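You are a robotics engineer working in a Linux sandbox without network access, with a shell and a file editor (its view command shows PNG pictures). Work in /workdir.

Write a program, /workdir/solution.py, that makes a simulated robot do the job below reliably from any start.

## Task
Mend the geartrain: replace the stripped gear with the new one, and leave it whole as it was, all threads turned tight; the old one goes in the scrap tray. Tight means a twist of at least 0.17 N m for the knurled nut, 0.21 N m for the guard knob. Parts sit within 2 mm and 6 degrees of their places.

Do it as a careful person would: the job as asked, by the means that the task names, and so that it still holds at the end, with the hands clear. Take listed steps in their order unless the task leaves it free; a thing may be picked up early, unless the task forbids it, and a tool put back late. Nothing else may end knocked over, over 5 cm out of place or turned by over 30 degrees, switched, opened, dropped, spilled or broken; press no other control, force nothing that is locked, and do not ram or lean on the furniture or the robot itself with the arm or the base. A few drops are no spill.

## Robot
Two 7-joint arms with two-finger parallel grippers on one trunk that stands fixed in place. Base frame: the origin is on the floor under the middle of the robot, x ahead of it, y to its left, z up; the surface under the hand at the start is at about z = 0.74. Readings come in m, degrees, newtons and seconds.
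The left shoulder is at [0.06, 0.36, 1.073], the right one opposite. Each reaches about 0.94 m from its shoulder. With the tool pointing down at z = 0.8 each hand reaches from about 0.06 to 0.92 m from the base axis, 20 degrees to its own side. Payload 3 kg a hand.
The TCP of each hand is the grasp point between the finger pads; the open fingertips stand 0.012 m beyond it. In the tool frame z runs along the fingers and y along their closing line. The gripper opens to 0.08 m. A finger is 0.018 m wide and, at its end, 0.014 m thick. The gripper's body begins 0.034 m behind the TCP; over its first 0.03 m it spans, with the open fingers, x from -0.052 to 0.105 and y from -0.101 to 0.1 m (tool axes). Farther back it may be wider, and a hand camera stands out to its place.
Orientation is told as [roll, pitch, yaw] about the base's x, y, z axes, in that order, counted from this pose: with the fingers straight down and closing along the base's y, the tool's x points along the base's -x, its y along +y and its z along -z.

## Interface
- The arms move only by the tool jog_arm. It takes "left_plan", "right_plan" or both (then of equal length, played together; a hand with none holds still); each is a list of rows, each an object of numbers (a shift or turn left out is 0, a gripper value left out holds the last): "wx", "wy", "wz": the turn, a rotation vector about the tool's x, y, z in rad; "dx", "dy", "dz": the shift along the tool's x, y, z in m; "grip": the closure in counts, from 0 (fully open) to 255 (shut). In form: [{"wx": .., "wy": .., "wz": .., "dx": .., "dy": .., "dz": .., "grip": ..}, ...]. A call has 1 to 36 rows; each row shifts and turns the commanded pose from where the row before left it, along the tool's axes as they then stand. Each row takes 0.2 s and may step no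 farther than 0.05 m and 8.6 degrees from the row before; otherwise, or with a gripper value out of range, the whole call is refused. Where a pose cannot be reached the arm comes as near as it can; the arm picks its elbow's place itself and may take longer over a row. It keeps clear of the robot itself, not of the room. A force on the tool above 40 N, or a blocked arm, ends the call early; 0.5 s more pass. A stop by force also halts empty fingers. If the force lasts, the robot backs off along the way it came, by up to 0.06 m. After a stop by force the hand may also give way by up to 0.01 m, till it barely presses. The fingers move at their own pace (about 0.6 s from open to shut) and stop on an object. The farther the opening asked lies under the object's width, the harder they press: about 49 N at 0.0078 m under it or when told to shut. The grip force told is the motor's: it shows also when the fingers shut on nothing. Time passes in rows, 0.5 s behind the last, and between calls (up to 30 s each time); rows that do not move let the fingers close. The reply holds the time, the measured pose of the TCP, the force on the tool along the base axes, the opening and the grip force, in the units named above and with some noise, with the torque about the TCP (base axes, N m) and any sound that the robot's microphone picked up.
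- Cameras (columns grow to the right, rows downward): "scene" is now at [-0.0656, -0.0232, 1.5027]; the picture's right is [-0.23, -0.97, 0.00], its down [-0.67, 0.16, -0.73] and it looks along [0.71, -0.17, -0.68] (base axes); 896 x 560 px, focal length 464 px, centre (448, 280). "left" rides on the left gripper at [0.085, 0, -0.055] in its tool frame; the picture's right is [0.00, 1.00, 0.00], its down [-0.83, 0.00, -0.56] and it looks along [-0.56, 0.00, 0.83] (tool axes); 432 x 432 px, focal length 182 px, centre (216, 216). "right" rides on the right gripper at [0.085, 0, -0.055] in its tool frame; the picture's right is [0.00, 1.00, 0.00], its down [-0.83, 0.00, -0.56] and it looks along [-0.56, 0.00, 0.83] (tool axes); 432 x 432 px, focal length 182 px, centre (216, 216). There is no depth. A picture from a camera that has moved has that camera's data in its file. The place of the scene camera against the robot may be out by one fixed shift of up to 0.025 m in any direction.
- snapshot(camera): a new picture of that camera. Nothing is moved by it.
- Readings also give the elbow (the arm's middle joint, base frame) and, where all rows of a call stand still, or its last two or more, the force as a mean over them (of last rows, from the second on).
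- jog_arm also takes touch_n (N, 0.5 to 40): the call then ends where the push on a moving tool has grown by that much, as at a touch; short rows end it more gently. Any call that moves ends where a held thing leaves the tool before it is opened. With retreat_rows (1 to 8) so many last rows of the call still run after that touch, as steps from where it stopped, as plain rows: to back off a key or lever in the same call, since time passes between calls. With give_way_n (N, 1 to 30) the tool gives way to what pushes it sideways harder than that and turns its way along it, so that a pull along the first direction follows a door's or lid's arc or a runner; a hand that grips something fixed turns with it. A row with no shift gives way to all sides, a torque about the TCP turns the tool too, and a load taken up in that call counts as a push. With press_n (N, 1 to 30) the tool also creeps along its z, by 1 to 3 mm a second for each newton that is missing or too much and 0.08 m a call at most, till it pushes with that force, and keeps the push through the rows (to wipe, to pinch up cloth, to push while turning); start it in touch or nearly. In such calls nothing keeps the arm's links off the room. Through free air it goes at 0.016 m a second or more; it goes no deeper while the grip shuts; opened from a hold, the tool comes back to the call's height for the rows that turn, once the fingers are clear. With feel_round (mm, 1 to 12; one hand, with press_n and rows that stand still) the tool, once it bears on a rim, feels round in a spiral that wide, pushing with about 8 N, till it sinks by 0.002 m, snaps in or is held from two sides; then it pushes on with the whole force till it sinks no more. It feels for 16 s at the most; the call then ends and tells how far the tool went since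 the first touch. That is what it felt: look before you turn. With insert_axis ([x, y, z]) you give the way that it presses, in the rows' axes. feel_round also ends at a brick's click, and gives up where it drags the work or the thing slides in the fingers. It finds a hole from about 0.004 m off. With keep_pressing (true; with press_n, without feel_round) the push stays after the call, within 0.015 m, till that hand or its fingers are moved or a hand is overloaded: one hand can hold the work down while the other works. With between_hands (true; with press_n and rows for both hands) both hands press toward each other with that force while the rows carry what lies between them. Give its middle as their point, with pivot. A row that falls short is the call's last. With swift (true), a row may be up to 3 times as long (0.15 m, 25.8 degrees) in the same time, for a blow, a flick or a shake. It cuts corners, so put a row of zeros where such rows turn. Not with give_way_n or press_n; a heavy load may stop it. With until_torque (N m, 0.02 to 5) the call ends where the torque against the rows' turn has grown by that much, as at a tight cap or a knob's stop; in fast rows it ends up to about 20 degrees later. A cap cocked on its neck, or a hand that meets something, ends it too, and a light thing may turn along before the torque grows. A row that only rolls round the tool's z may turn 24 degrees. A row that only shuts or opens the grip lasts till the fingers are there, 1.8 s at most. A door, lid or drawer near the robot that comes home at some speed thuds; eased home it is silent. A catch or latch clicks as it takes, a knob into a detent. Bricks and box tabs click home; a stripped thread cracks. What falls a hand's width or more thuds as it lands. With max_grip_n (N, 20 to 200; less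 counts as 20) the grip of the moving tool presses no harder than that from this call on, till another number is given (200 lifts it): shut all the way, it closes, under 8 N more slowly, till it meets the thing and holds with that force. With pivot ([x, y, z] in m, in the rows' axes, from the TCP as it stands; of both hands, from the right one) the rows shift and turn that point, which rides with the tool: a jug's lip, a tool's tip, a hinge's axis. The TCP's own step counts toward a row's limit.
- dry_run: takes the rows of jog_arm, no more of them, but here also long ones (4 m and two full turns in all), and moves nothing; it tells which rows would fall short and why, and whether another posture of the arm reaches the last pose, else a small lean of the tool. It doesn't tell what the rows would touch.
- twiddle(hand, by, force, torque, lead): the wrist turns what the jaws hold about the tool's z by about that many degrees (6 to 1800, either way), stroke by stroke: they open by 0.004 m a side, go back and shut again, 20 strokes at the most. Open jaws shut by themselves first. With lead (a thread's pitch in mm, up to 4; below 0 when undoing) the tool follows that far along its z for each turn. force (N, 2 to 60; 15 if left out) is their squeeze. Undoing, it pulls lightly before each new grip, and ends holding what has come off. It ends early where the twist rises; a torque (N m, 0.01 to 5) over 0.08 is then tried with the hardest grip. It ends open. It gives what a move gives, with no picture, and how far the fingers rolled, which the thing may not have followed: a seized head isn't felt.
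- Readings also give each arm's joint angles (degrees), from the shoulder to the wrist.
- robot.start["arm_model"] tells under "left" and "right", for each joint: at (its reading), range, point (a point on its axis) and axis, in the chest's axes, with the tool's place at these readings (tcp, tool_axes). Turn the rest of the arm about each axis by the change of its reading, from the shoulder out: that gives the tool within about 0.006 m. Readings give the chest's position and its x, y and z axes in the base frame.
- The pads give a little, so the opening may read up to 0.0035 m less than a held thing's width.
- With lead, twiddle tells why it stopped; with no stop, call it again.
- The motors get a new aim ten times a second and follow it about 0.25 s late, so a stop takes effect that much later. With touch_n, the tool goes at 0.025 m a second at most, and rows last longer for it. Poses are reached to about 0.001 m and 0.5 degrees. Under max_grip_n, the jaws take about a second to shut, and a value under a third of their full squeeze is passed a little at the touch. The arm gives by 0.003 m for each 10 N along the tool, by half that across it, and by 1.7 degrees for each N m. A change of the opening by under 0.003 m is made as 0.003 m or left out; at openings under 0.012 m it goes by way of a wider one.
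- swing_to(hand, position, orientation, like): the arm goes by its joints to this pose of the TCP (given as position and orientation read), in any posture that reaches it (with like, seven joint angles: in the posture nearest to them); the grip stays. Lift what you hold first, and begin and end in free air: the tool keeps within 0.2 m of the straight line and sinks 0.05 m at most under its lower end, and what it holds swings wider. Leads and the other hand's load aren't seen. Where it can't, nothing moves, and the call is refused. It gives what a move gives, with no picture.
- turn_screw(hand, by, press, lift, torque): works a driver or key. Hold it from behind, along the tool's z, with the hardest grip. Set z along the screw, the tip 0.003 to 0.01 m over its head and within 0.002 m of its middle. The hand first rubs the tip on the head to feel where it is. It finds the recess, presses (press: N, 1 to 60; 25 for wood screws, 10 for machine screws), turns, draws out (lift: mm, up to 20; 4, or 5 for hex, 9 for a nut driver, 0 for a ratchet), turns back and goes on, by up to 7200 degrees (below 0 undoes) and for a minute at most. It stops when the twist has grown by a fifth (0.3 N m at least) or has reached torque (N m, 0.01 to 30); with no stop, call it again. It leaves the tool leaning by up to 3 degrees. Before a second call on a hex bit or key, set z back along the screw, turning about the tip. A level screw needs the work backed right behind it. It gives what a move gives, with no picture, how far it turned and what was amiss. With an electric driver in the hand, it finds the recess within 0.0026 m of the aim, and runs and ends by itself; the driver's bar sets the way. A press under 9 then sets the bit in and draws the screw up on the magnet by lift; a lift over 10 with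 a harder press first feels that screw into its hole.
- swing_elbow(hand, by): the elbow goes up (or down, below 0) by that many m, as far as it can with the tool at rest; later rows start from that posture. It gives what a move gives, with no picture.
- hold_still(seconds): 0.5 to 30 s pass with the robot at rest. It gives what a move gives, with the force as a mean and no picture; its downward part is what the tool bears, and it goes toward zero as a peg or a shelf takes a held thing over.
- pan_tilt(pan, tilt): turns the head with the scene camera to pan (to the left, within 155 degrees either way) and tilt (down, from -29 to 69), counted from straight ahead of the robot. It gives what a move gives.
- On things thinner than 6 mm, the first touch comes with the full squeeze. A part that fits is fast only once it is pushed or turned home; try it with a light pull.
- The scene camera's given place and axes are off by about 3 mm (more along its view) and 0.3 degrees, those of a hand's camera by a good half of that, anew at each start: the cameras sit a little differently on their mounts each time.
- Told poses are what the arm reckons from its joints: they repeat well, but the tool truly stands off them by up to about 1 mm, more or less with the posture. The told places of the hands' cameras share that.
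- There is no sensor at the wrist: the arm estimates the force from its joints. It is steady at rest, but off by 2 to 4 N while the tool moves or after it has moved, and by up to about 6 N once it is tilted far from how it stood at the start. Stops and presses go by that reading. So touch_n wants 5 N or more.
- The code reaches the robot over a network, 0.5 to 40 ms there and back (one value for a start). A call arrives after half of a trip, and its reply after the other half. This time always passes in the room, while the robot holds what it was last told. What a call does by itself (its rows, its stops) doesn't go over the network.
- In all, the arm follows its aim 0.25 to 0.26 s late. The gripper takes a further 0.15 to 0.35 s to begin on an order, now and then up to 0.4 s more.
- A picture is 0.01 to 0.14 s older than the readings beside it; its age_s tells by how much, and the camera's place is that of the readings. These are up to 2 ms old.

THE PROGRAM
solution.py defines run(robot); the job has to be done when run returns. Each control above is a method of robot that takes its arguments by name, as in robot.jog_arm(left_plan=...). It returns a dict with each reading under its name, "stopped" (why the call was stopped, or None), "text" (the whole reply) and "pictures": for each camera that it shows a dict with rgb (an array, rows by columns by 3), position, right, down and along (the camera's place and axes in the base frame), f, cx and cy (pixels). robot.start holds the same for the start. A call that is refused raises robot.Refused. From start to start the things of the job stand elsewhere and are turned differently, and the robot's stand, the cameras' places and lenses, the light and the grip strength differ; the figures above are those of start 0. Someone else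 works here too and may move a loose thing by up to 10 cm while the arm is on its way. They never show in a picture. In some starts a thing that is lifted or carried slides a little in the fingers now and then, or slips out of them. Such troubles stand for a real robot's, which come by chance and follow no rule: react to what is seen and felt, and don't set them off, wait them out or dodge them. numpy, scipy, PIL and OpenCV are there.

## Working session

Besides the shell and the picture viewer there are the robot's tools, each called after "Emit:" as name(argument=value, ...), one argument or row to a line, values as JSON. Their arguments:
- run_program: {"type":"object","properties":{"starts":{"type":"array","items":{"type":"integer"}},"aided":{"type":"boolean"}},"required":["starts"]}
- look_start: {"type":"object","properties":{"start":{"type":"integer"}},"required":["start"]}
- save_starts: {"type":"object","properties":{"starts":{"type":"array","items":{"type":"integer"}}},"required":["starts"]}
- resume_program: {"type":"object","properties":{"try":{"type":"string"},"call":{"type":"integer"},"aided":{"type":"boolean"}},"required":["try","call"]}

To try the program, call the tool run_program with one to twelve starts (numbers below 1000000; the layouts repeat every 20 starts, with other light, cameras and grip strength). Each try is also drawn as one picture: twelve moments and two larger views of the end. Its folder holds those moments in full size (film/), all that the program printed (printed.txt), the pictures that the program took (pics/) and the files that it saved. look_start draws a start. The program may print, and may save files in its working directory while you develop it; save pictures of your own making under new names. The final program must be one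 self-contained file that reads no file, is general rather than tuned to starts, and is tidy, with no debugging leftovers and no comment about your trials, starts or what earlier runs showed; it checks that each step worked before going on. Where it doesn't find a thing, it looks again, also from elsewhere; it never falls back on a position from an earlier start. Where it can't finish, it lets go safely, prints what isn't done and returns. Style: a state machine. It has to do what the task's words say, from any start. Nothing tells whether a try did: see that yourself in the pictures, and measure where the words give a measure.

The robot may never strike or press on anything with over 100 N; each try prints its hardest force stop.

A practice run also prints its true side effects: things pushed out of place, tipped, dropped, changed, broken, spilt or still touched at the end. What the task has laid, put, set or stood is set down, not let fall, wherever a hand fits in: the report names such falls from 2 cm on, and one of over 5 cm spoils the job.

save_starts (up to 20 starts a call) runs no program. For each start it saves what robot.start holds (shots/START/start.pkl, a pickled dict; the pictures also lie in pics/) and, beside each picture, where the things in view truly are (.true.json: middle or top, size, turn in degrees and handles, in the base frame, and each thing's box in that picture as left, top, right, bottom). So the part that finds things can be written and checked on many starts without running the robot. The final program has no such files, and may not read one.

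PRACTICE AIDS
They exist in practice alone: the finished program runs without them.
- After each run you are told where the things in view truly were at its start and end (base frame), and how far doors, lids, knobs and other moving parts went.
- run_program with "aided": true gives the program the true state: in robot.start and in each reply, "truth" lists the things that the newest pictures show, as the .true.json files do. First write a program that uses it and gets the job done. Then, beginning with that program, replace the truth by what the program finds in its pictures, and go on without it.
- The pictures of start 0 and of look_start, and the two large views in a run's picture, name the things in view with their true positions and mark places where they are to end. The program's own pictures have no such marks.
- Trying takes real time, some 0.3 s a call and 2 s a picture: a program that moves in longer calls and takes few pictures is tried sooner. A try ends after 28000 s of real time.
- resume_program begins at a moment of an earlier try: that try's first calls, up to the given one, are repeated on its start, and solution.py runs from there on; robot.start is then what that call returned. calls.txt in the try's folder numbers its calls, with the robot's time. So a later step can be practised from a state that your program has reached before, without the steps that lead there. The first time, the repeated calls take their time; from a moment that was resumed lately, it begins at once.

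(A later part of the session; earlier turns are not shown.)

```bash
cd /workdir && for s in 1 2 3 6 7 9 10 15; do echo == $s; grep -n "passed its limit" runs/009_start$s/log.txt | sed 's/ o \[.*F/ F/; s/ g .*stopped in/ /' | cut -c1-130 | head -7; done; echo; sed -n 84,92p runs/009_start10/log.txt | cut -c1-150; echo; sed -n 184,194p runs/009_start13/log.txt | cut -c1-150
```

```text
== 1
371:stroke9 t 584.3 p [0.6148, -0.1254, 0.834] e [-0.2, 0.6, -1.0] F [-1.2, -1.0, 0.4] Tz 0.26 w 0.0287  row 5 (right hand): the f
438:stroke9 t 688.6 p [0.6152, 0.0641, 0.8331] e [0.1, -1.7, -1.3] F [1.1, 0.6, -0.1] Tz 0.17 w 0.0289  row 6 (right hand): the fo
== 2
13:table t 24.2 p [0.6201, -0.3103, 0.7526] e [0.1, -0.3, 7.6] F [1.2, -0.6, 0.2] Tz 0.19 w 0.01  row 7 (right hand): the force on
434:stroke9 t 692.9 p [0.7152, -0.084, 0.8345] e [0.2, -0.0, -0.5] F [-0.9, 0.0, 1.7] Tz 0.22 w 0.0289  row 6 (right hand): the fo
== 3
377:stroke9 t 598.1 p [0.6652, -0.1762, 0.8348] e [0.0, -0.0, -0.1] F [0.6, -0.7, 1.8] Tz 0.56 w 0.0289  row 5 (right hand): the f
379:back t 601.8 p [0.6614, -0.1711, 0.833] e [-3.8, 5.1, -1.8] F [1.4, 1.0, -0.2] Tz 0.18 w 0.0398  row 7 (right hand): the force
448:stroke10 t 712.5 p [0.6648, 0.0162, 0.8345] e [-0.4, 0.3, -0.5] F [5.6, 2.6, 0.4] Tz 0.13 w 0.0289  row 5 (right hand): the fo
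== 6
279:stroke9 t 452.5 p [0.6653, -0.1718, 0.8039] e [0.1, 0.8, -0.2] F [-0.6, -1.5, 2.0] Tz 0.23 w 0.0218  row 6 (right hand): the f
283:stroke10 t 456.4 p [0.665, -0.1726, 0.804] e [-0.3, -1.0, -0.1] F [-1.1, -2.4, 2.0] Tz 0.42 w 0.022  row 6 (right hand): the f
374:stroke9 t 573.9 p [0.6647, -0.2766, 0.8339] e [-0.3, -0.6, -1.1] F [-4.7, -2.4, 3.7] Tz 0.5 w 0.0288  row 5 (right hand): the 
379:stroke10 t 578.9 p [0.665, -0.2765, 0.8338] e [0.0, -0.5, -1.2] F [-0.3, -2.8, 1.0] Tz 0.08 w 0.0288  row 7 (right hand): the 
440:stroke9 t 672.1 p [0.6651, -0.0835, 0.8337] e [-0.0, 0.4, -0.8] F [-0.8, -0.3, 0.7] Tz 0.01 w 0.0288  row 6 (right hand): the 
445:stroke10 t 676.7 p [0.6652, -0.0847, 0.8337] e [0.2, -0.7, -1.3] F [-4.6, -3.4, 2.3] Tz 0.16 w 0.0286  row 5 (right hand): the
== 7
== 9
368:stroke10 t 578.0 p [0.715, -0.2261, 0.8343] e [0.1, 0.0, -0.5] F [3.3, 1.3, -0.3] Tz 0.17 w 0.029  row 6 (right hand): the for
430:stroke9 t 673.1 p [0.7151, -0.0342, 0.8344] e [0.1, -0.3, -0.4] F [-0.2, 0.6, 0.0] Tz 0.03 w 0.0288  row 5 (right hand): the f
435:stroke10 t 677.6 p [0.7154, -0.0342, 0.8354] e [0.4, -0.2, 0.4] F [0.9, 2.3, -0.1] Tz 0.29 w 0.0293  row 4 (right hand): the f
== 10
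86:move t 182.0 p [0.57, 0.0292, 0.7808] e [0.0, -0.8, 13.8] F [0.0, -1.6, 4.8] Tz 0.1 w 0.0288  row 3 (right hand): the force on 
367:stroke9 t 574.9 p [0.6654, -0.1757, 0.8347] e [0.4, 0.3, -0.3] F [-0.2, 1.2, 1.1] Tz -0.14 w 0.0288  row 7 (right hand): the f
371:stroke10 t 579.2 p [0.6656, -0.1768, 0.8343] e [0.4, -1.3, -0.2] F [-2.3, -1.4, 3.7] Tz 0.35 w 0.0288  row 5 (right hand): the
384:move t 590.4 p [0.572, 0.0316, 0.7803] e [2.0, 2.6, 25.3] F [1.4, 1.2, 1.5] Tz -0.03 w 0.056  row 4 (right hand): the force on
448:stroke10 t 691.4 p [0.6656, 0.0158, 0.8342] e [0.5, -0.1, -0.6] F [-0.6, -2.2, 3.4] Tz 0.02 w 0.0288  row 5 (right hand): the 
== 15
436:stroke10 t 693.8 p [0.7157, -0.0357, 0.834] e [1.0, -1.6, -0.7] F [3.4, 4.1, -0.5] Tz 0.05 w 0.029  row 4 (right hand): the fo

   TRUE guard knob [0.665, 0.016, 0.849] -46.0 1 in hand [0.2, 0.1, 6.2]
move t 180.7 p [0.5695, 0.03, 0.8553] e [-0.5, -0.0, 0.2] o [0.0, 0.2, 0.5] F [0.4, 0.7, 0.5] Tz -0.04 w 0.0288 g 47.5  
move t 182.0 p [0.57, 0.0292, 0.7808] e [0.0, -0.8, 13.8] o [0.1, 0.2, 0.0] F [0.0, -1.6, 4.8] Tz 0.1 w 0.0288 g 47.8 stopped in row 3 (right hand): t
   TRUE guard knob [0.57, 0.029, 0.774] 142.0 0 in hand [-0.0, -0.2, 6.8]
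lay t 182.9 p [0.5697, 0.0299, 0.7808] e [-0.3, -0.1, 33.8] o [0.1, 0.2, -0.1] F [1.5, 0.2, 1.7] Tz -0.04 w 0.0288 g 48.4 stopped in row 2 (right hand
grip t 184.4 p [0.5697, 0.0298, 0.7809] e [0.0, -0.1, 0.1] o [0.1, 0.2, -0.1] F [0.6, 0.2, 1.6] Tz -0.02 w 0.0499 g 0.0  ['stops so far: 1, the hardes
move t 185.1 p [0.5697, 0.0295, 0.81] e [0.0, -0.4, -0.8] o [0.1, 0.2, -0.1] F [-0.8, 1.4, 0.3] Tz -0.07 w 0.0499 g 0.0  ['stops so far: 1, the hardes
   TRUE guard knob [0.57, 0.029, 0.749] 142.0 0 in hand [-0.5, -0.6, 61.0]
move t 186.0 p [0.5705, 0.0301, 0.8753] e [0.5, 0.1, 0.3] o [0.1, 0.2, -0.1] F [0.4, 2.0, 0.8] Tz -0.05 w 0.0499 g 0.0  ['stops so far: 1, the hardest

move t 331.3 p [0.7518, -0.2169, 0.8308] e [-0.2, 0.1, 0.8] o [0.0, -0.1, 30.0] F [-0.4, -1.2, -0.8] Tz 0.18 w 0.0523 g 0.1  
   TRUE new gear [0.752, -0.217, 0.751] 116.0 0 in hand [0.0, -0.2, 79.8]
move t 332.2 p [0.7523, -0.2168, 0.7944] e [0.3, 0.2, -0.6] o [0.1, 0.1, 30.5] F [2.1, -1.9, -2.1] Tz 0.05 w 0.0523 g 0.0  
   TRUE new gear [0.752, -0.217, 0.751] 116.0 0 in hand [0.3, -0.1, 43.4]
move t 333.1 p [0.7529, -0.2184, 0.79] e [0.9, -1.4, 25.0] o [1.0, -0.3, 30.5] F [0.8, -0.2, -1.5] Tz 0.25 w 0.0523 g 0.0 stopped in row 3 (right hand
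grip t 334.2 p [0.754, -0.2179, 0.7915] e [1.1, 0.5, 1.5] o [0.5, -0.1, 30.7] F [1.7, -0.7, -2.8] Tz 0.07 w 0.0 g 25.6  ['stops so far: 1, the hardest
grip t 335.5 p [0.7539, -0.2178, 0.7914] e [1.0, 0.6, 1.4] o [0.5, -0.3, 30.7] F [-1.0, 0.8, -2.7] Tz 0.18 w 0.0504 g 0.0  ['stops so far: 1, the hard
move t 336.6 p [0.7526, -0.2159, 0.8767] e [0.6, 1.1, 1.7] o [-0.2, -0.1, 30.6] F [1.0, 1.5, -1.7] Tz 0.19 w 0.0504 g 0.1  ['stops so far: 1, the hard
   TRUE new gear [0.752, -0.217, 0.751] 116.0 0 in hand [1.3, -0.2, 125.7]
move t 337.4 p [0.7523, -0.217, 0.8754] e [0.3, 0.0, 0.4] o [-0.2, -0.1, 30.1] F [1.5, 0.3, -1.7] Tz 0.25 w 0.0504 g 0.0  ['stops so far: 1, the harde
move t 338.3 p [0.7526, -0.217, 0.8303] e [0.6, 0.0, 0.3] o [-0.2, -0.1, 30.1] F [1.7, -1.9, -0.8] Tz 0.35 w 0.0504 g 0.0  ['stops so far: 1, the hard
```

```bash
cd /workdir && grep -E "^(stroke|more|done|start|pull)" runs/009_start3/log.txt | awk '{printf "%s z%s Tz %s | ", $1, $7, $21}' | cut -c1-2500; echo; grep "TRUE" runs/009_start3/log.txt | tail -12 | cut -c1-120
```

```text
pull z0.8426] Tz 0.07 | pull z0.8472] Tz 0.08 | pull z0.8426] Tz 0.17 | pull z0.8471] Tz 0.06 | pull z0.8116] Tz 0.04 | pull z0.816] Tz 0.05 | start z0.8116] Tz 0.22 | pull z0.8116] Tz 0.13 | stroke0 z0.8105] Tz 0.09 | stroke1 z0.8099] Tz 0.1 | stroke2 z0.8082] Tz 0.12 | stroke3 z0.8074] Tz 0.11 | stroke4 z0.8069] Tz 0.08 | stroke5 z0.8059] Tz 0.14 | stroke6 z0.8054] Tz 0.07 | stroke7 z0.8043] Tz 0.19 | stroke8 z0.8037] Tz 0.37 | stroke9 z0.8036] Tz 0.22 | stroke10 z0.8037] Tz 0.25 | more z0.8037] Tz 0.38 | more z0.8037] Tz 0.28 | more z0.8037] Tz 0.25 | start z0.8416] Tz 0.19 | pull z0.8417] Tz 0.14 | stroke0 z0.8414] Tz 0.05 | stroke1 z0.8406] Tz 0.13 | stroke2 z0.8394] Tz 0.06 | stroke3 z0.838] Tz 0.0 | stroke4 z0.8376] Tz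 0.11 | stroke5 z0.8365] Tz 0.0 | stroke6 z0.8361] Tz 0.13 | stroke7 z0.8347] Tz 0.14 | stroke8 z0.8353] Tz 0.54 | stroke9 z0.8348] Tz 0.56 | stroke10 z0.8331] Tz 0.39 | more z0.8331] Tz 0.43 | more z0.8329] Tz 0.48 | more z0.8329] Tz 0.29 | start z0.8418] Tz 0.15 | pull z0.8419] Tz 0.02 | stroke0 z0.8414] Tz 0.03 | stroke1 z0.8396] Tz 0.09 | stroke2 z0.8394] Tz 0.06 | stroke3 z0.8381] Tz 0.02 | stroke4 z0.8367] Tz 0.12 | stroke5 z0.836] Tz 0.08 | stroke6 z0.8362] Tz 0.05 | stroke7 z0.8351] Tz 0.18 | stroke8 z0.834] Tz 0.61 | stroke9 z0.8346] Tz 0.31 | stroke10 z0.8345] Tz 0.13 | more z0.8345] Tz 0.36 | more z0.8344] Tz 0.33 | more z0.8343] Tz 0.48 | 

   TRUE guard knob [0.665, -0.176, 0.829] -96.0 0 in hand [0.5, 0.8, 34.7]
   TRUE guard knob [0.57, 0.03, 0.749] 140.0 0 in hand [0.4, -0.5, 80.8]
   TRUE guard knob [0.57, 0.03, 0.749] 140.0 0 in hand [0.6, 0.5, 36.1]
   TRUE guard knob [0.571, 0.03, 0.75] 140.0 0 in hand [-1.3, -0.1, 5.1]
   TRUE guard knob [0.57, 0.03, 0.85] 140.0 0 in hand [-0.2, -0.3, 5.4]
   TRUE guard knob [0.665, 0.016, 0.849] -48.0 0 in hand [-0.7, 0.4, 5.2]
   TRUE guard knob [0.665, 0.016, 0.837] -48.0 0 in hand [-0.7, -0.1, 5.6]
   TRUE guard knob [0.665, 0.016, 0.831] -9.0 0 in hand [-0.2, 0.3, 5.0]
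   TRUE guard knob [0.665, 0.016, 0.83] 131.0 0 in hand [-0.1, -0.2, 4.9]
   TRUE guard knob [0.665, 0.016, 0.829] -78.0 0 in hand [-0.1, -0.3, 5.7]
   TRUE guard knob [0.665, 0.016, 0.829] -90.0 0 in hand [-0.3, -0.1, 6.1]
   TRUE guard knob [0.665, 0.016, 0.829] -91.0 0 in hand [-0.5, -0.2, 35.4]
```

```bash
cd /workdir && cat mont.py && cat > pk.py <<'E'
import pickle,glob,numpy as np,cv2,sys
def load(s,pat,run='009'):
    return [(f,pickle.load(open(f,'rb'))) for f in sorted(glob.glob(f'runs/{run}_start{s}/{pat}.pkl'))]
def mont(ims,out,cols,scale=1,labels=None):
    ims=[cv2.resize(np.ascontiguousarray(i).astype(np.uint8),None,fx=scale,fy=scale,interpolation=cv2.INTER_CUBIC if scale>1 else cv2.INTER_AREA) for i in ims]
    ims=[np.dstack([i]*3) if i.ndim==2 else i for i in ims]
    h=max(i.shape[0] for i in ims);w=max(i.shape[1] for i in ims);rows=-(-len(ims)//cols)
    M=np.zeros((rows*h,cols*w,3),np.uint8)
    for k,i in enumerate(ims):
        if labels: cv2.putText(i,str(labels[k]),(3,12),0,0.42,(255,0,255),1)
        M[k//cols*h:k//cols*h+i.shape[0],k%cols*w:k%cols*w+i.shape[1]]=i
    cv2.imwrite('view/'+out,M[...,::-1])
E
python3 -c "
from pk import *
L=load(3,'00[2-8]*')+load(3,'*pre_nut')
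mont([d['pic']['rgb'] for f,d in L],'a.png',4,1,[f.split('/')[-1] for f,d in L])
"
```

```text
import sys
from PIL import Image
def mont(out,files,scale=2,cols=2,crop=None):
    ims=[Image.open(f).convert('RGB') for f in files]
    if crop: ims=[i.crop(crop) for i in ims]
    ims=[i.resize((int(i.width*scale),int(i.height*scale)),Image.LANCZOS) for i in ims]
    w=max(i.width for i in ims);h=max(i.height for i in ims)
    M=Image.new('RGB',(w*min(cols,len(ims)),h*((len(ims)+cols-1)//cols)))
    for k,i in enumerate(ims): M.paste(i,((k%cols)*w,(k//cols)*h))
    M.save(out)
if __name__=='__main__':
    a=sys.argv[1:]
    crop=None
    if a[0].startswith('crop='): crop=tuple(map(int,a.pop(0)[5:].split(',')))
    mont(a[0],a[3:],float(a[1]),int(a[2]),crop)
```

View /workdir/view/a.png

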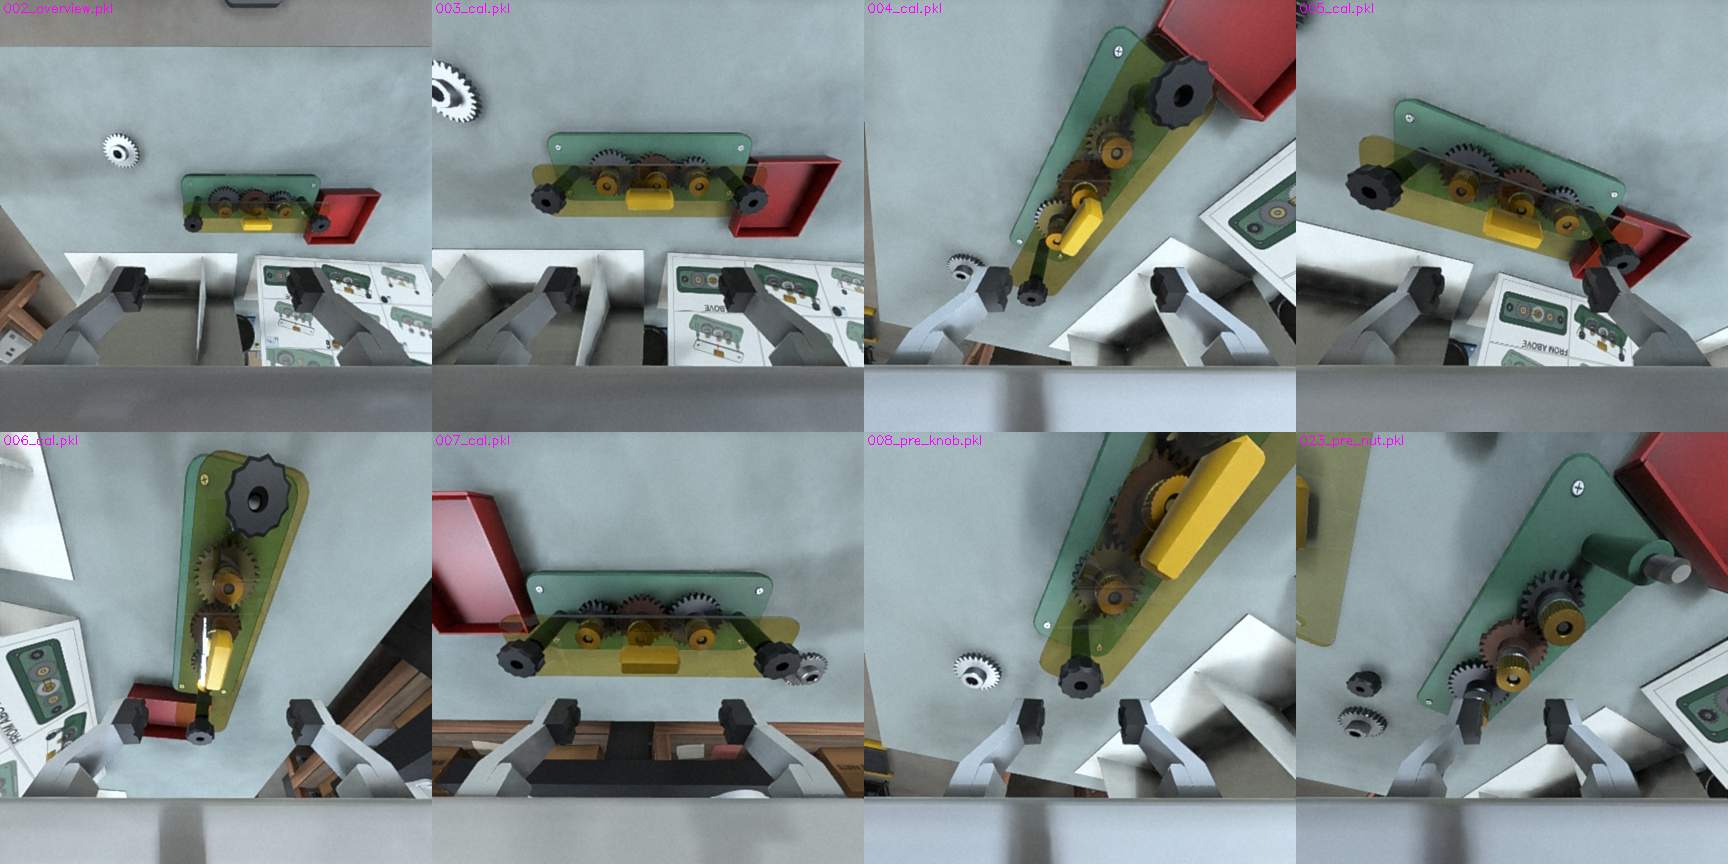

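```bash
cd /workdir && cat > sl.py <<'E'
from pk import *
for s in (1,2,3,5,6,7,9,10,13,15):
    ref=None
    for f,d in load(s,'*'):
        tag=f.split('/')[-1][:-4]
        if not d['held'] or d['pic']['rgb'].shape[1]!=432: ref=None; continue
        t=[x for x in d['truth'] if x['name']==d['held'][0] and 'centre' in x]
        if not t: continue
        t=min(t,key=lambda x:np.linalg.norm(np.array(x['centre'])-d['p']))
        v=np.r_[d['R'].T@(t['centre']-d['p'])*1e3,t['tilt']]
        if 'ref' in tag: ref=v; continue
        if ref is not None and np.abs(v-ref).max()>1.6 and d['held'][0]!='stripped gear': print(s,tag,d['held'][0],np.round(v-ref,1)); ref=v
E
python3 sl.py; python3 -c "
from pk import *
d=load(3,'002*')[0][1]
for t in d['truth']: print({k:v for k,v in t.items() if k!='box'})
"
```

```text
1 059_seated knurled nut [-0.1  0.   1.6  0. ]
5 016_low guard knob [0.4 1.7 0.2 0. ]
5 074_over_nut knurled nut [ 0.  -1.6  0.7  0. ]
6 011_low guard knob [ 0.5  1.7 -0.9  0. ]
6 058_over_nut knurled nut [-1.7 -1.8  0.9  0. ]
6 059_seated knurled nut [2.1 0.3 1.6 0. ]
7 043_lost new gear [ -0.9  -6.9 100.    0. ]
10 091_over_knob guard knob [0.4 1.8 0.5 0. ]
13 011_low guard knob [ 0.7  2.3 -0.3  0. ]
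13 016_low guard knob [1.6 1.7 0.3 1. ]
13 026_low knurled nut [1.6 1.2 0.6 0. ]
13 159_up new gear [-1.2  1.8 92.4  0. ]
13 160_over_gear new gear [ 117.8 -169.3  -31.8    0. ]
13 161_seated new gear [ 0.3 -0.1 15.3  0. ]
13 174_over_nut knurled nut [-1.3 -2.   0.4  0. ]
13 203_over_knob guard knob [-1.7 -1.4  0.6  0. ]
15 058_over_nut knurled nut [ 1.7 -0.1  0.4  0. ]
{'name': 'small gear', 'centre': [0.665, -0.026, 0.771], 'size': [0.044, 0.044, 0.022], 'yaw': -90.0, 'tilt': 0, 'foot_top_z': [0.76, 0.782]}
{'name': 'thrust collar', 'centre': [0.665, -0.026, 0.786], 'size': [0.024, 0.024, 0.008], 'yaw': -90.0, 'tilt': 0, 'foot_top_z': [0.782, 0.79]}
{'name': 'new gear', 'centre': [0.581, -0.298, 0.751], 'size': [0.056, 0.056, 0.022], 'yaw': 25.0, 'tilt': 0, 'foot_top_z': [0.74, 0.762]}
{'name': 'thrust collar', 'centre': [0.665, -0.072, 0.786], 'size': [0.024, 0.024, 0.008], 'yaw': -90.0, 'tilt': 0, 'foot_top_z': [0.782, 0.79]}
{'name': 'large gear', 'centre': [0.665, -0.126, 0.771], 'size': [0.06, 0.06, 0.022], 'yaw': -90.0, 'tilt': 0, 'foot_top_z': [0.76, 0.782]}
{'name': 'thrust collar', 'centre': [0.665, -0.126, 0.786], 'size': [0.024, 0.024, 0.008], 'yaw': -90.0, 'tilt': 0, 'foot_top_z': [0.782, 0.79]}
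{'name': 'gear guard', 'centre': [0.665, -0.08, 0.828], 'size': [0.226, 0.058, 0.027], 'yaw': -90.0, 'tilt': 0, 'foot_top_z': [0.815, 0.842]}
{'name': 'knurled nut', 'centre': [0.665, -0.026, 0.797], 'size': [0.023, 0.023, 0.013], 'yaw': -90.0, 'tilt': 0, 'foot_top_z': [0.79, 0.803]}
{'name': 'knurled nut', 'centre': [0.665, -0.072, 0.797], 'size': [0.023, 0.023, 0.013], 'yaw': -90.0, 'tilt': 0, 'foot_top_z': [0.79, 0.803]}
{'name': 'knurled nut', 'centre': [0.665, -0.126, 0.797], 'size': [0.023, 0.023, 0.013], 'yaw': -90.0, 'tilt': 0, 'foot_top_z': [0.79, 0.803]}
{'name': 'guard knob', 'centre': [0.665, 0.016, 0.829], 'size': [0.03, 0.03, 0.019], 'yaw': -90.0, 'tilt': 0, 'foot_top_z': [0.82, 0.839]}
{'name': 'guard knob', 'centre': [0.665, -0.176, 0.829], 'size': [0.03, 0.03, 0.019], 'yaw': -90.0, 'tilt': 0, 'foot_top_z': [0.82, 0.839]}
{'name': 'stripped gear', 'centre': [0.665, -0.072, 0.771], 'size': [0.056, 0.055, 0.022], 'yaw': -90.0, 'tilt': 0, 'foot_top_z': [0.76, 0.782]}
{'name': 'scrap tray', 'top': [0.708, 0.102, 0.744], 'size': [0.11, 0.09], 'yaw': -179.0}
{'name': 'scrap tray', 'centre': [0.708, 0.102, 0.754], 'size': [0.12, 0.1, 0.028], 'yaw': -179.0, 'tilt': 0, 'foot_top_z': [0.74, 0.768]}
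{'name': 'pump leaflet', 'centre': [0.916, -0.3, 0.873], 'size': [0.42, 0.193, 0.265], 'yaw': 90.0, 'tilt': 0, 'foot_top_z': [0.74, 1.005]}
```

```bash
cd /workdir && python3 -c "
from pk import *
L=load(3,'*look_*')[:]+load(3,'*ref_*')+load(3,'*over_*')+load(3,'*mesh')+load(3,'*done_gear')+load(3,'*done_collar')
print(len(L))
mont([d['pic']['rgb'][110:370,86:346] for f,d in L],'a.png',8,0.9,[f.split('/')[-1][:-4] for f,d in L])
"
```

```text
39
```

View /workdir/view/a.png

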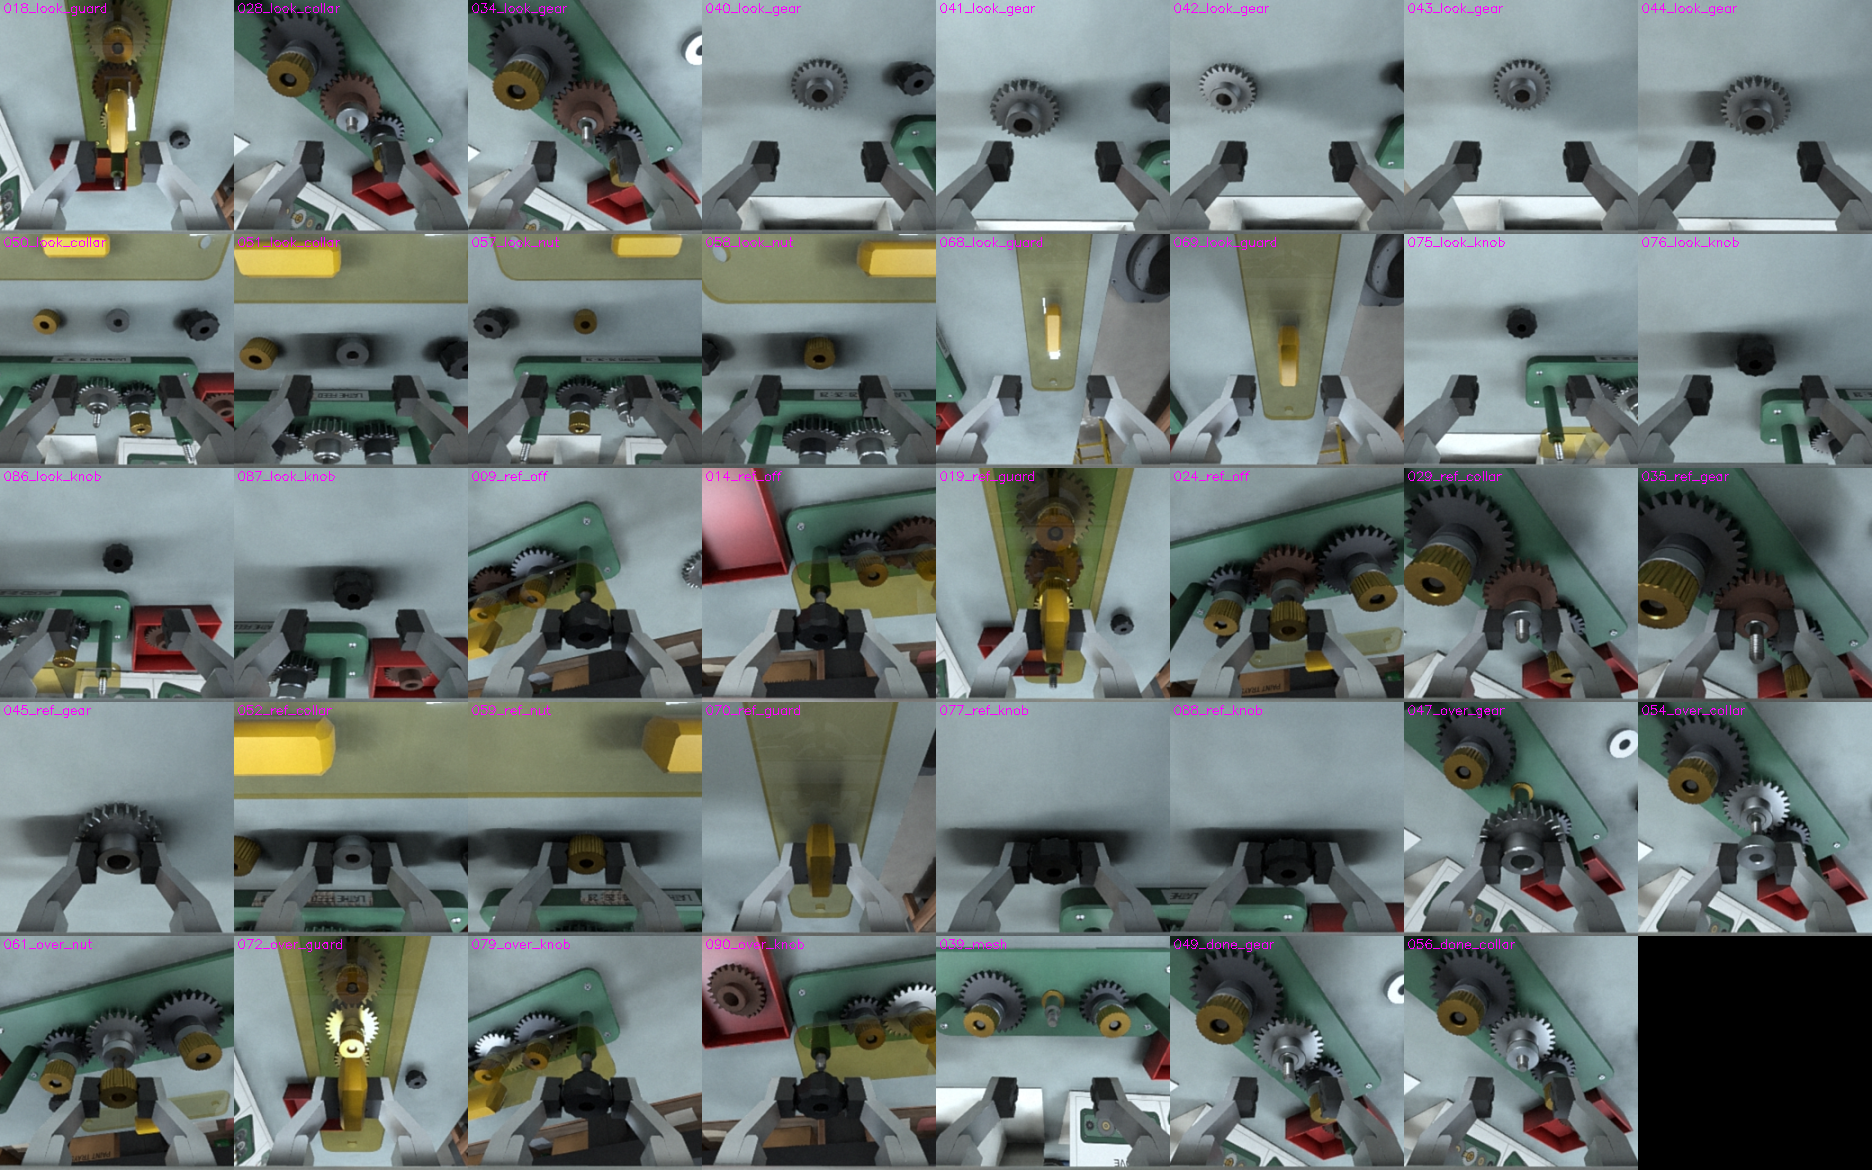

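```bash
cd /workdir && cat > v0.py <<'E'
import numpy as np, cv2
from scipy.spatial.transform import Rotation
class View:
    def __init__(self, pic, mount=np.zeros(6)):
        axes = np.array([pic['right'], pic['down'], pic['along']], float)
        self.pos = np.array(pic['position'], float) + axes.T @ mount[:3]
        self.axes = Rotation.from_rotvec(mount[3:]).as_matrix() @ axes
        self.f, self.c = pic['f'], np.array([pic['cx'], pic['cy']]) - 0.5
        self.rgb = np.asarray(pic['rgb'], np.float32)
    def pixel(self, points):
        q = (np.asarray(points) - self.pos) @ self.axes.T
        return self.f * q[..., :2] / np.maximum(q[..., 2:], 1e-4) + self.c
    def on_plane(self, pixel, z):
        d = np.concatenate([(np.asarray(pixel) - self.c) / self.f, np.ones(np.shape(pixel)[:-1] + (1,))], -1) @ self.axes
        return self.pos[:2] + d[..., :2] * (z - self.pos[2]) / d[..., 2:]
    def plan(self, centre, z, half, res):
        n = int(round(half / res)); s = np.arange(-n, n + 1) * res
        x, y = np.meshgrid(centre[0] + s, centre[1] + s, indexing='ij')
        p = self.pixel(np.dstack([x, y, np.full_like(x, z)])).astype(np.float32)
        return cv2.remap(self.rgb, p, None, cv2.INTER_CUBIC)
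E
python3 -c "
from pk import *; from v0 import *
print({k:v for k,v in load(3,'002*')[0][1]['pic'].items() if k!='rgb'})
ims=[]
for s in (1,2,6):
  for pat,name in (('*look_knob','guard knob'),('*pre_knob','guard knob'),('*look_nut','knurled nut'),('*pre_nut','knurled nut'),('*look_collar','thrust collar'),('*look_gear','new gear')):
    f,d=load(s,pat)[-1]
    t=min([x for x in d['truth'] if x['name']==name],key=lambda x:np.linalg.norm(np.array(x['centre'][:2])-d['p'][:2]))
    ims.append(np.clip(255*(np.clip(View(d['pic']).plan(t['centre'],t['foot_top_z'][1],0.03,0.0002),0,255)/255)**0.7,0,255))
mont(ims,'a.png',6)
"
```

```text
{'position': array([ 0.5003, -0.1391,  1.0563]), 'right': array([-8.e-04,  1.e+00, -2.e-03]), 'down': array([0.8269, 0.0018, 0.5623]), 'along': array([ 0.5623, -0.0012, -0.8269]), 'f': 182.1, 'cx': 216.0, 'cy': 216.0, 'age_s': 0.022}
```

View /workdir/view/a.png

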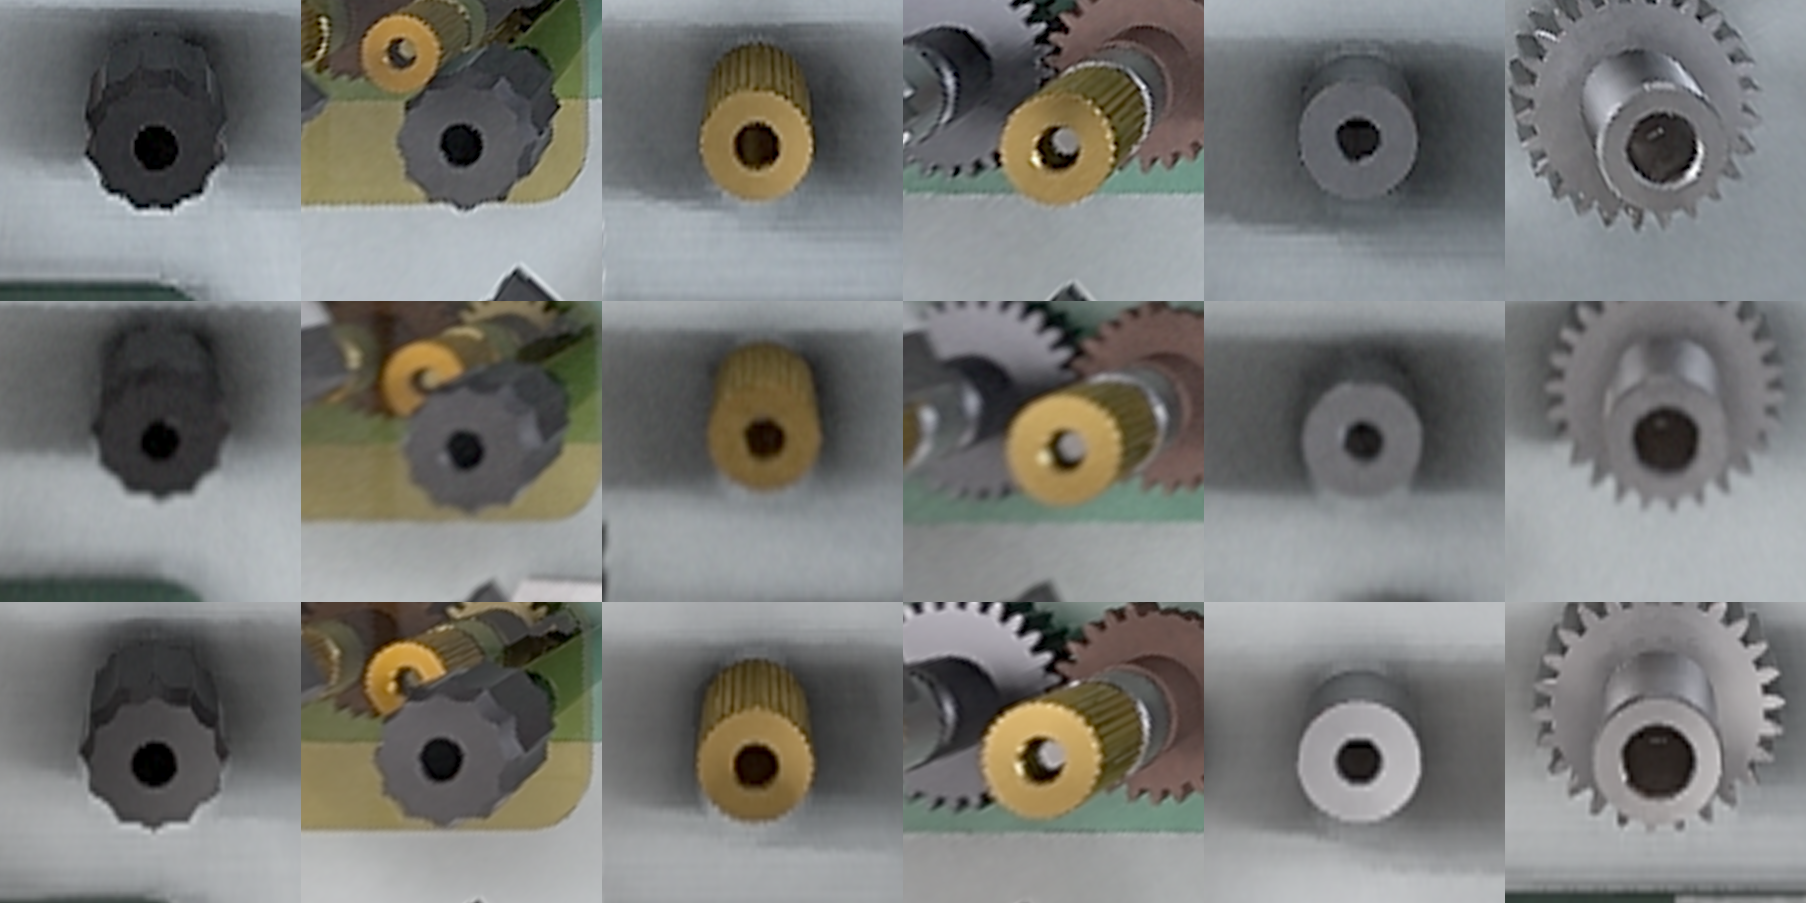

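```bash
cd /workdir && cat > v1.py <<'E'
import numpy as np, cv2
from collections import namedtuple
from scipy import ndimage, optimize
from scipy.spatial.transform import Rotation
Part = namedtuple('Part', 'name height rim bore grip_width grip_height radius')
KNOB = Part('guard knob', 0.019, 0.0135, 0.0043, 0.029, 0.015, 0.015)
NUT = Part('knurled nut', 0.013, 0.0112, 0.0044, 0.022, 0.014, 0.012)
COLLAR = Part('thrust collar', 0.008, 0.012, 0.0043, 0.023, 0.0135, 0.012)
GEAR = Part('new gear', 0.022, 0.0128, 0.0068, 0.0253, 0.025, 0.028)
class View:
    def __init__(self, pic, mount=np.zeros(6), rows=None):
        axes = np.array([pic['right'], pic['down'], pic['along']], float)
        self.pos = np.array(pic['position'], float) + axes.T @ mount[:3]
        self.axes = Rotation.from_rotvec(mount[3:]).as_matrix() @ axes
        self.f, self.c = pic['f'], np.array([pic['cx'], pic['cy']]) - 0.5
        self.rgb = np.asarray(pic['rgb'], np.float32)
        self.rows = rows or self.rgb.shape[0]
    def pixel(self, points):
        q = (np.asarray(points) - self.pos) @ self.axes.T
        return self.f * q[..., :2] / np.maximum(q[..., 2:], 1e-4) + self.c
    def on_plane(self, pixel, z):
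        d = np.concatenate([(np.asarray(pixel) - self.c) / self.f, np.ones(np.shape(pixel)[:-1] + (1,))], -1) @ self.axes
        return self.pos[:2] + d[..., :2] * (z - self.pos[2]) / d[..., 2:]
    def sample(self, xy, z):
        p = self.pixel(np.dstack([xy, np.full(xy.shape[:2], z)])).astype(np.float32)
        seen = (p >= 1).all(-1) & (p[..., 0] < self.rgb.shape[1] - 2) & (p[..., 1] < self.rows - 2)
        return cv2.remap(self.rgb, p, None, cv2.INTER_CUBIC, borderMode=cv2.BORDER_REPLICATE).clip(0, 255), seen
def grid(centre, half, res):
    s = np.arange(-round(half / res), round(half / res) + 1) * res
    return np.dstack(np.meshgrid(centre[0] + s, centre[1] + s, indexing='ij'))
def polar(centre, radii, n=72):
    a = np.arange(n) * 2 * np.pi / n
    return np.asarray(centre) + np.dstack([np.outer(radii, np.cos(a)), np.outer(radii, np.sin(a))])
def ring_candidates(view, part, centre, z, reach, res=0.0006, count=4):
    xy = grid(centre, reach + part.rim + 0.004, res)
    rgb, seen = view.sample(xy, z)
    log = cv2.GaussianBlur(np.log(rgb + 15), (0, 0), 0.0005 / res)
    gx, gy = np.gradient(log, res * 1000, axis=(0, 1))
    soft = ((gx ** 2 + gy ** 2).sum(-1) + 3 * 0.03 ** 2) / np.maximum(seen, 1e-6)
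    cos2, sin2, edge = (gx ** 2 - gy ** 2).sum(-1) / soft, (2 * gx * gy).sum(-1) / soft, (gx ** 2 + gy ** 2).sum(-1) / soft
    k = grid((0, 0), part.rim + 0.003, res)
    r, a = np.hypot(k[..., 0], k[..., 1]), np.arctan2(k[..., 1], k[..., 0])
    def band(radius, width):
        w = np.exp(-0.5 * ((r - radius) / width) ** 2); return w / w.sum()
    rings = 0.5 * band(part.bore, 0.0005) + 0.5 * band(part.rim, 0.0006)
    face = band((part.bore + part.rim) / 2, (part.rim - part.bore) / 10)
    f = lambda im, ker: cv2.filter2D(im.astype(np.float32), -1, ker.astype(np.float32))
    score = f(cos2, rings * np.cos(2 * a)) + f(sin2, rings * np.sin(2 * a)) - 0.25 * f(edge, face)
    score[np.linalg.norm(xy - centre, axis=-1) > reach] = -1
    peaks = np.argwhere((score == ndimage.maximum_filter(score, int(0.008 / res))) & (score > 0))
    peaks = sorted(peaks, key=lambda i: -score[tuple(i)])[:count]
    return [(float(score[tuple(i)]), xy[tuple(i)]) for i in peaks]
def ring_fit(view, part, centre, z):
    n = 72
    a = np.arange(n) * 2 * np.pi / n
    for it in range(3):
        rows, rhs, wts = [], [], []
        for k, radius in enumerate((part.bore, part.rim)):
            radii = radius + np.linspace(-0.0022, 0.0022, 45)
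            rgb, seen = view.sample(polar(centre, radii, n), z)
            g = np.linalg.norm(ndimage.gaussian_filter(np.sqrt(rgb), (3, 0.7, 0), order=(1, 0, 0), mode=('nearest', 'wrap', 'nearest')), axis=-1) * seen
            best = np.argmax(g * np.exp(-0.5 * ((radii - radius) / 0.002) ** 2)[:, None], 0)
            rows.append(np.c_[np.cos(a), np.sin(a), np.full(n, k == 0), np.full(n, k == 1)])
            rhs.append(radii[best] - radius)
            s = g[best, np.arange(n)]
            wts.append(np.minimum(s / (np.median(s) + 1e-6), 1) * (0.3 if k and part is KNOB else 1))
        A, b, w0 = np.vstack(rows), np.concatenate(rhs), np.concatenate(wts)
        w = w0
        for _ in range(6):
            x = np.linalg.lstsq(A * w[:, None], b * w, rcond=None)[0]
            w = w0 / np.sqrt(1 + ((A @ x - b) / 0.0003) ** 2)
        centre = centre + x[:2]
    return centre, x[2:], np.median(np.abs(A @ x - b))
def face_colour(view, part, centre, z):
    d = part.rim - part.bore
    rgb, _ = view.sample(polar(centre, part.bore + d * np.array([0.35, 0.5, 0.65])), z)
    hole, _ = view.sample(polar(centre, part.bore * np.array([0.2, 0.5])), z)
    return np.median(rgb.reshape(-1, 3), 0), np.median(hole.reshape(-1, 3), 0)
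E
cat > t1.py <<'E'
from pk import *; from v1 import *
import time
np.set_printoptions(precision=2,suppress=True,linewidth=200)
M={}
for s in (1,2,3,5,6,7,9,10,13,15):
    L=load(s,'*cal'); obs=[]
    tr=sorted([np.array(x['centre'][:2]) for x in L[0][1]['truth'] if x['name']=='guard knob'],key=lambda c:c[1])
    sc=[]
    for f,d in L:
        v=View(d['pic'],rows=265)
        for k,c in enumerate(tr):
            px=v.pixel([*c,0.839])
            if px[1]>252 or px[1]<25: continue
            cs=ring_candidates(v,KNOB,c,0.839,0.012); q,dr,e=ring_fit(v,KNOB,cs[0][1],0.839); sc.append((cs[0][0],cs[1][0] if len(cs)>1 else 0))
            obs.append((d['pic'],k,v.pixel([*q,0.839])))
    def res(x):
        r=[(View0(p,x[:6]).on_plane(px,0.839)-x[6+2*k:8+2*k])/0.0002 for p,k,px in obs]
        return np.r_[np.ravel(r),x[:3]/0.002,x[3:6]/0.0035]
    View0=lambda p,m:View({**p,'rgb':np.zeros((1,1,3))},m)
    x=optimize.least_squares(res,np.r_[np.zeros(6),tr[0],tr[1]],x_scale=0.001).x
    M[s]=x[:6]
    print(s,len(obs),'t',x[:3]*1e3,'r',np.degrees(x[3:6]),'err',(x[6:]-np.r_[tr[0],tr[1]])*1e3,'rms %.2f'%(res(x)[:-6].std()*0.2),'score',np.min(sc,0)[0].round(2),np.max(sc,0)[1].round(2))
pickle.dump(M,open('mounts.pkl','wb'))
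E
time python3 t1.py
```

```text
1 7 t [ 0.3   1.16 -4.22] r [-0.27  0.21  0.13] err [-0.15 -2.19 -0.84  3.67] rms 0.52 score 0.59 0.12
2 7 t [-1.42  1.47 -0.99] r [-0.15 -0.07 -0.07] err [-0.29  0.87 -0.91  0.04] rms 0.12 score 0.6 0.19
3 7 t [-1.04 -0.    0.62] r [-0.2   0.05  0.01] err [0.32 0.66 0.65 0.74] rms 0.14 score 0.59 0.13
5 7 t [-2.03 -0.73 -2.67] r [-0.3  -0.04 -0.07] err [ 0.42 -1.73  1.06  0.1 ] rms 0.19 score 0.62 0.17
6 7 t [-0.72 -1.14  2.71] r [0.01 0.14 0.08] err [-0.29 -0.35 -1.17 -0.26] rms 0.16 score 0.64 0.16
7 7 t [ 0.97 -0.9  -2.44] r [-0.04  0.1   0.08] err [0.21 0.08 0.15 0.34] rms 0.14 score 0.57 0.15
9 7 t [-1.3  -0.09  0.34] r [-0.12  0.01 -0.01] err [-0.41 -0.69 -1.01  0.36] rms 0.16 score 0.56 0.15
10 7 t [-2.25  0.17  1.47] r [0.17 0.12 0.04] err [0.93 0.14 1.33 2.09] rms 0.13 score 0.66 0.14
13 7 t [-0.49 -1.13 -0.44] r [-0.01  0.06  0.03] err [ 1.26 -0.65  1.51 -1.85] rms 0.09 score 0.58 0.14
15 7 t [ 0.66  0.67 -3.23] r [-0.15  0.14  0.1 ] err [-0.21  0.61  0.15 -0.57] rms 0.16 score 0.52 0.13
real	0m1.089s
user	0m1.174s
sys	0m0.040s
```

```bash
cd /workdir && cat > t2.py <<'E'
from pk import *; from v1 import *
np.set_printoptions(precision=2,suppress=True,linewidth=200)
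PT={'guard knob':KNOB,'knurled nut':NUT,'thrust collar':COLLAR,'new gear':GEAR}
View0=lambda p,m:View({**p,'rgb':np.zeros((1,1,3))},m)
ALL={}
for s in (1,2,3,5,6,7,9,10,13,15):
    obs=[]
    for f,d in load(s,'*'):
        tag=f.split('/')[-1][4:-4]
        if not tag.startswith(('cal','pre','look','laid','done','mesh','overview')): continue
        if s==13 and 60<int(f.split('/')[-1][:3])<158: continue
        v=View(d['pic'],rows=265)
        guard=[t for t in d['truth'] if t['name']=='gear guard']
        on=not guard or guard[0]['centre'][2]>0.8
        for t in d['truth']:
            if t['name'] not in PT or t['tilt']>1: continue
            P=PT[t['name']]; z=t['foot_top_z'][1]; c=np.array(t['centre'][:2])
            if t['foot_top_z'][0]>0.745 and not (P is KNOB or (P is NUT and tag in('pre_nut','mesh','look_collar','done_gear'))): continue
            px=v.pixel([*c,z])
            if px[1]>245 or px[1]<25 or abs(px[0]-216)>185 or np.linalg.norm(v.pos-[*c,z])>0.25: continue
            cs=ring_candidates(v,P,c,z,0.008)
            if not cs or cs[0][0]<0.4: continue
            q,dr,e=ring_fit(v,P,cs[0][1],z)
            obs.append((View0(d['pic'],np.zeros(6)),{k:x for k,x in d['pic'].items() if k!='rgb'},np.r_[c,z],v.pixel([*q,z]),tag,t['name'],dr))
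    ALL[s]=obs
    keys={}; 
    for o in obs: keys.setdefault(tuple(o[2]),len(keys))
    def res(x,use):
        r=[]
        for _,p,c,px,*_r in obs:
            v=View0(p,x[:6]); q=(px-v.c)/v.f; q=q*(1+use[0]*x[6]+use[1]*x[7]*(q@q))
            r.append((v.on_plane(q*v.f+v.c,c[2])-c[:2]-x[8:10]-x[10+2*keys[tuple(c)]:12+2*keys[tuple(c)]])/0.0003)
        return np.r_[np.ravel(r),x[:3]/0.003,x[3:6]/0.005,x[6:8]/0.05,x[8:10]/0.001,x[10:]/0.0004]
    out=[]
    for use in ((0,0),(1,1)):
        x=optimize.least_squares(res,np.zeros(10+2*len(keys)),x_scale=0.001,args=(use,),loss='soft_l1').x
        r=res(x,use)[:2*len(obs)]*0.3
        print(s,len(obs),use,'t',x[:3]*1e3,'r',np.degrees(x[3:6]),'f,k',x[6:8]*100,'off',x[8:10]*1e3,'med %.2f rms %.2f'%(np.median(abs(r))*1.48,r.std()))
pickle.dump(ALL,open('obs.pkl','wb'))
for n in PT: print(n,np.median([o[6] for s in ALL for o in ALL[s] if o[5]==n],0)*1e3)
E
time python3 t2.py
```

```text
1 38 (0, 0) t [ 0.85  1.86 -0.4 ] r [-0.56  0.34 -0.1 ] f,k [0. 0.] off [-0.55  0.84] med 0.38 rms 0.57
1 38 (1, 1) t [ 1.04  1.55 -0.06] r [-0.44  0.41 -0.07] f,k [-0.15  0.64] off [-0.58  0.84] med 0.39 rms 0.56
2 37 (0, 0) t [-1.09  1.04 -1.66] r [ 0.02  0.06 -0.14] f,k [0. 0.] off [-0.4   0.55] med 0.16 rms 0.20
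2 37 (1, 1) t [-1.05  1.05 -1.16] r [ 0.01  0.07 -0.13] f,k [0.35 0.04] off [-0.43  0.55] med 0.16 rms 0.20
3 42 (0, 0) t [-0.6  -0.21  0.8 ] r [-0.11  0.12  0.13] f,k [-0. -0.] off [0.49 0.69] med 0.17 rms 0.17
3 42 (1, 1) t [-0.61 -0.14  1.07] r [-0.14  0.12  0.13] f,k [ 0.28 -0.09] off [0.47 0.69] med 0.17 rms 0.17
5 45 (0, 0) t [-2.17 -0.38 -1.47] r [-0.34 -0.11  0.09] f,k [0. 0.] off [ 0.68 -0.83] med 0.26 rms 0.30
5 45 (1, 1) t [-2.05 -0.4  -0.83] r [-0.34 -0.08  0.1 ] f,k [0.34 0.26] off [ 0.65 -0.81] med 0.25 rms 0.30
6 50 (0, 0) t [-0.42 -1.42  2.64] r [ 0.12  0.19 -0.19] f,k [-0. -0.] off [-0.33 -0.25] med 0.20 rms 0.25
6 50 (1, 1) t [-0.44 -1.38  1.94] r [ 0.12  0.18 -0.18] f,k [-0.44 -0.18] off [-0.27 -0.25] med 0.22 rms 0.24
7 23 (0, 0) t [ 0.81 -1.03 -2.25] r [0.01 0.06 0.08] f,k [-0. -0.] off [0.18 0.32] med 0.13 rms 0.13
7 23 (1, 1) t [ 0.89 -1.12 -1.77] r [0.04 0.08 0.08] f,k [0.22 0.3 ] off [0.14 0.35] med 0.15 rms 0.13
9 36 (0, 0) t [-0.78 -0.29  0.95] r [-0.02  0.16 -0.17] f,k [0. 0.] off [-0.79 -0.14] med 0.13 rms 0.22
9 36 (1, 1) t [-0.87 -0.26  0.51] r [-0.03  0.13 -0.18] f,k [-0.25 -0.14] off [-0.79 -0.14] med 0.14 rms 0.22
10 37 (0, 0) t [-1.76  0.53  2.79] r [0.03 0.24 0.09] f,k [ 0. -0.] off [1.2  1.04] med 0.18 rms 0.19
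10 37 (1, 1) t [-1.64  0.48  3.16] r [0.04 0.28 0.09] f,k [0.17 0.2 ] off [1.17 1.06] med 0.18 rms 0.19
13 43 (0, 0) t [-0.64 -1.25 -1.15] r [ 0.04  0.02 -0.03] f,k [0. 0.] off [ 1.32 -1.25] med 0.15 rms 0.26
13 43 (1, 1) t [-0.63 -1.25 -1.11] r [ 0.04  0.02 -0.03] f,k [0.02 0.02] off [ 1.32 -1.25] med 0.15 rms 0.26
15 48 (0, 0) t [ 0.99  0.5  -4.22] r [-0.08  0.21  0.26] f,k [-0. -0.] off [-0.11 -0.  ] med 0.19 rms 0.19
15 48 (1, 1) t [ 1.04  0.5  -3.81] r [-0.09  0.22  0.26] f,k [0.25 0.11] off [-0.15  0.01] med 0.19 rms 0.19
guard knob [-0.32 -0.78]
knurled nut [-0.14 -0.1 ]
thrust collar [ 0.01 -0.08]
new gear [ 0.12 -0.04]
real	0m8.898s
user	0m8.855s
sys	0m0.204s
```

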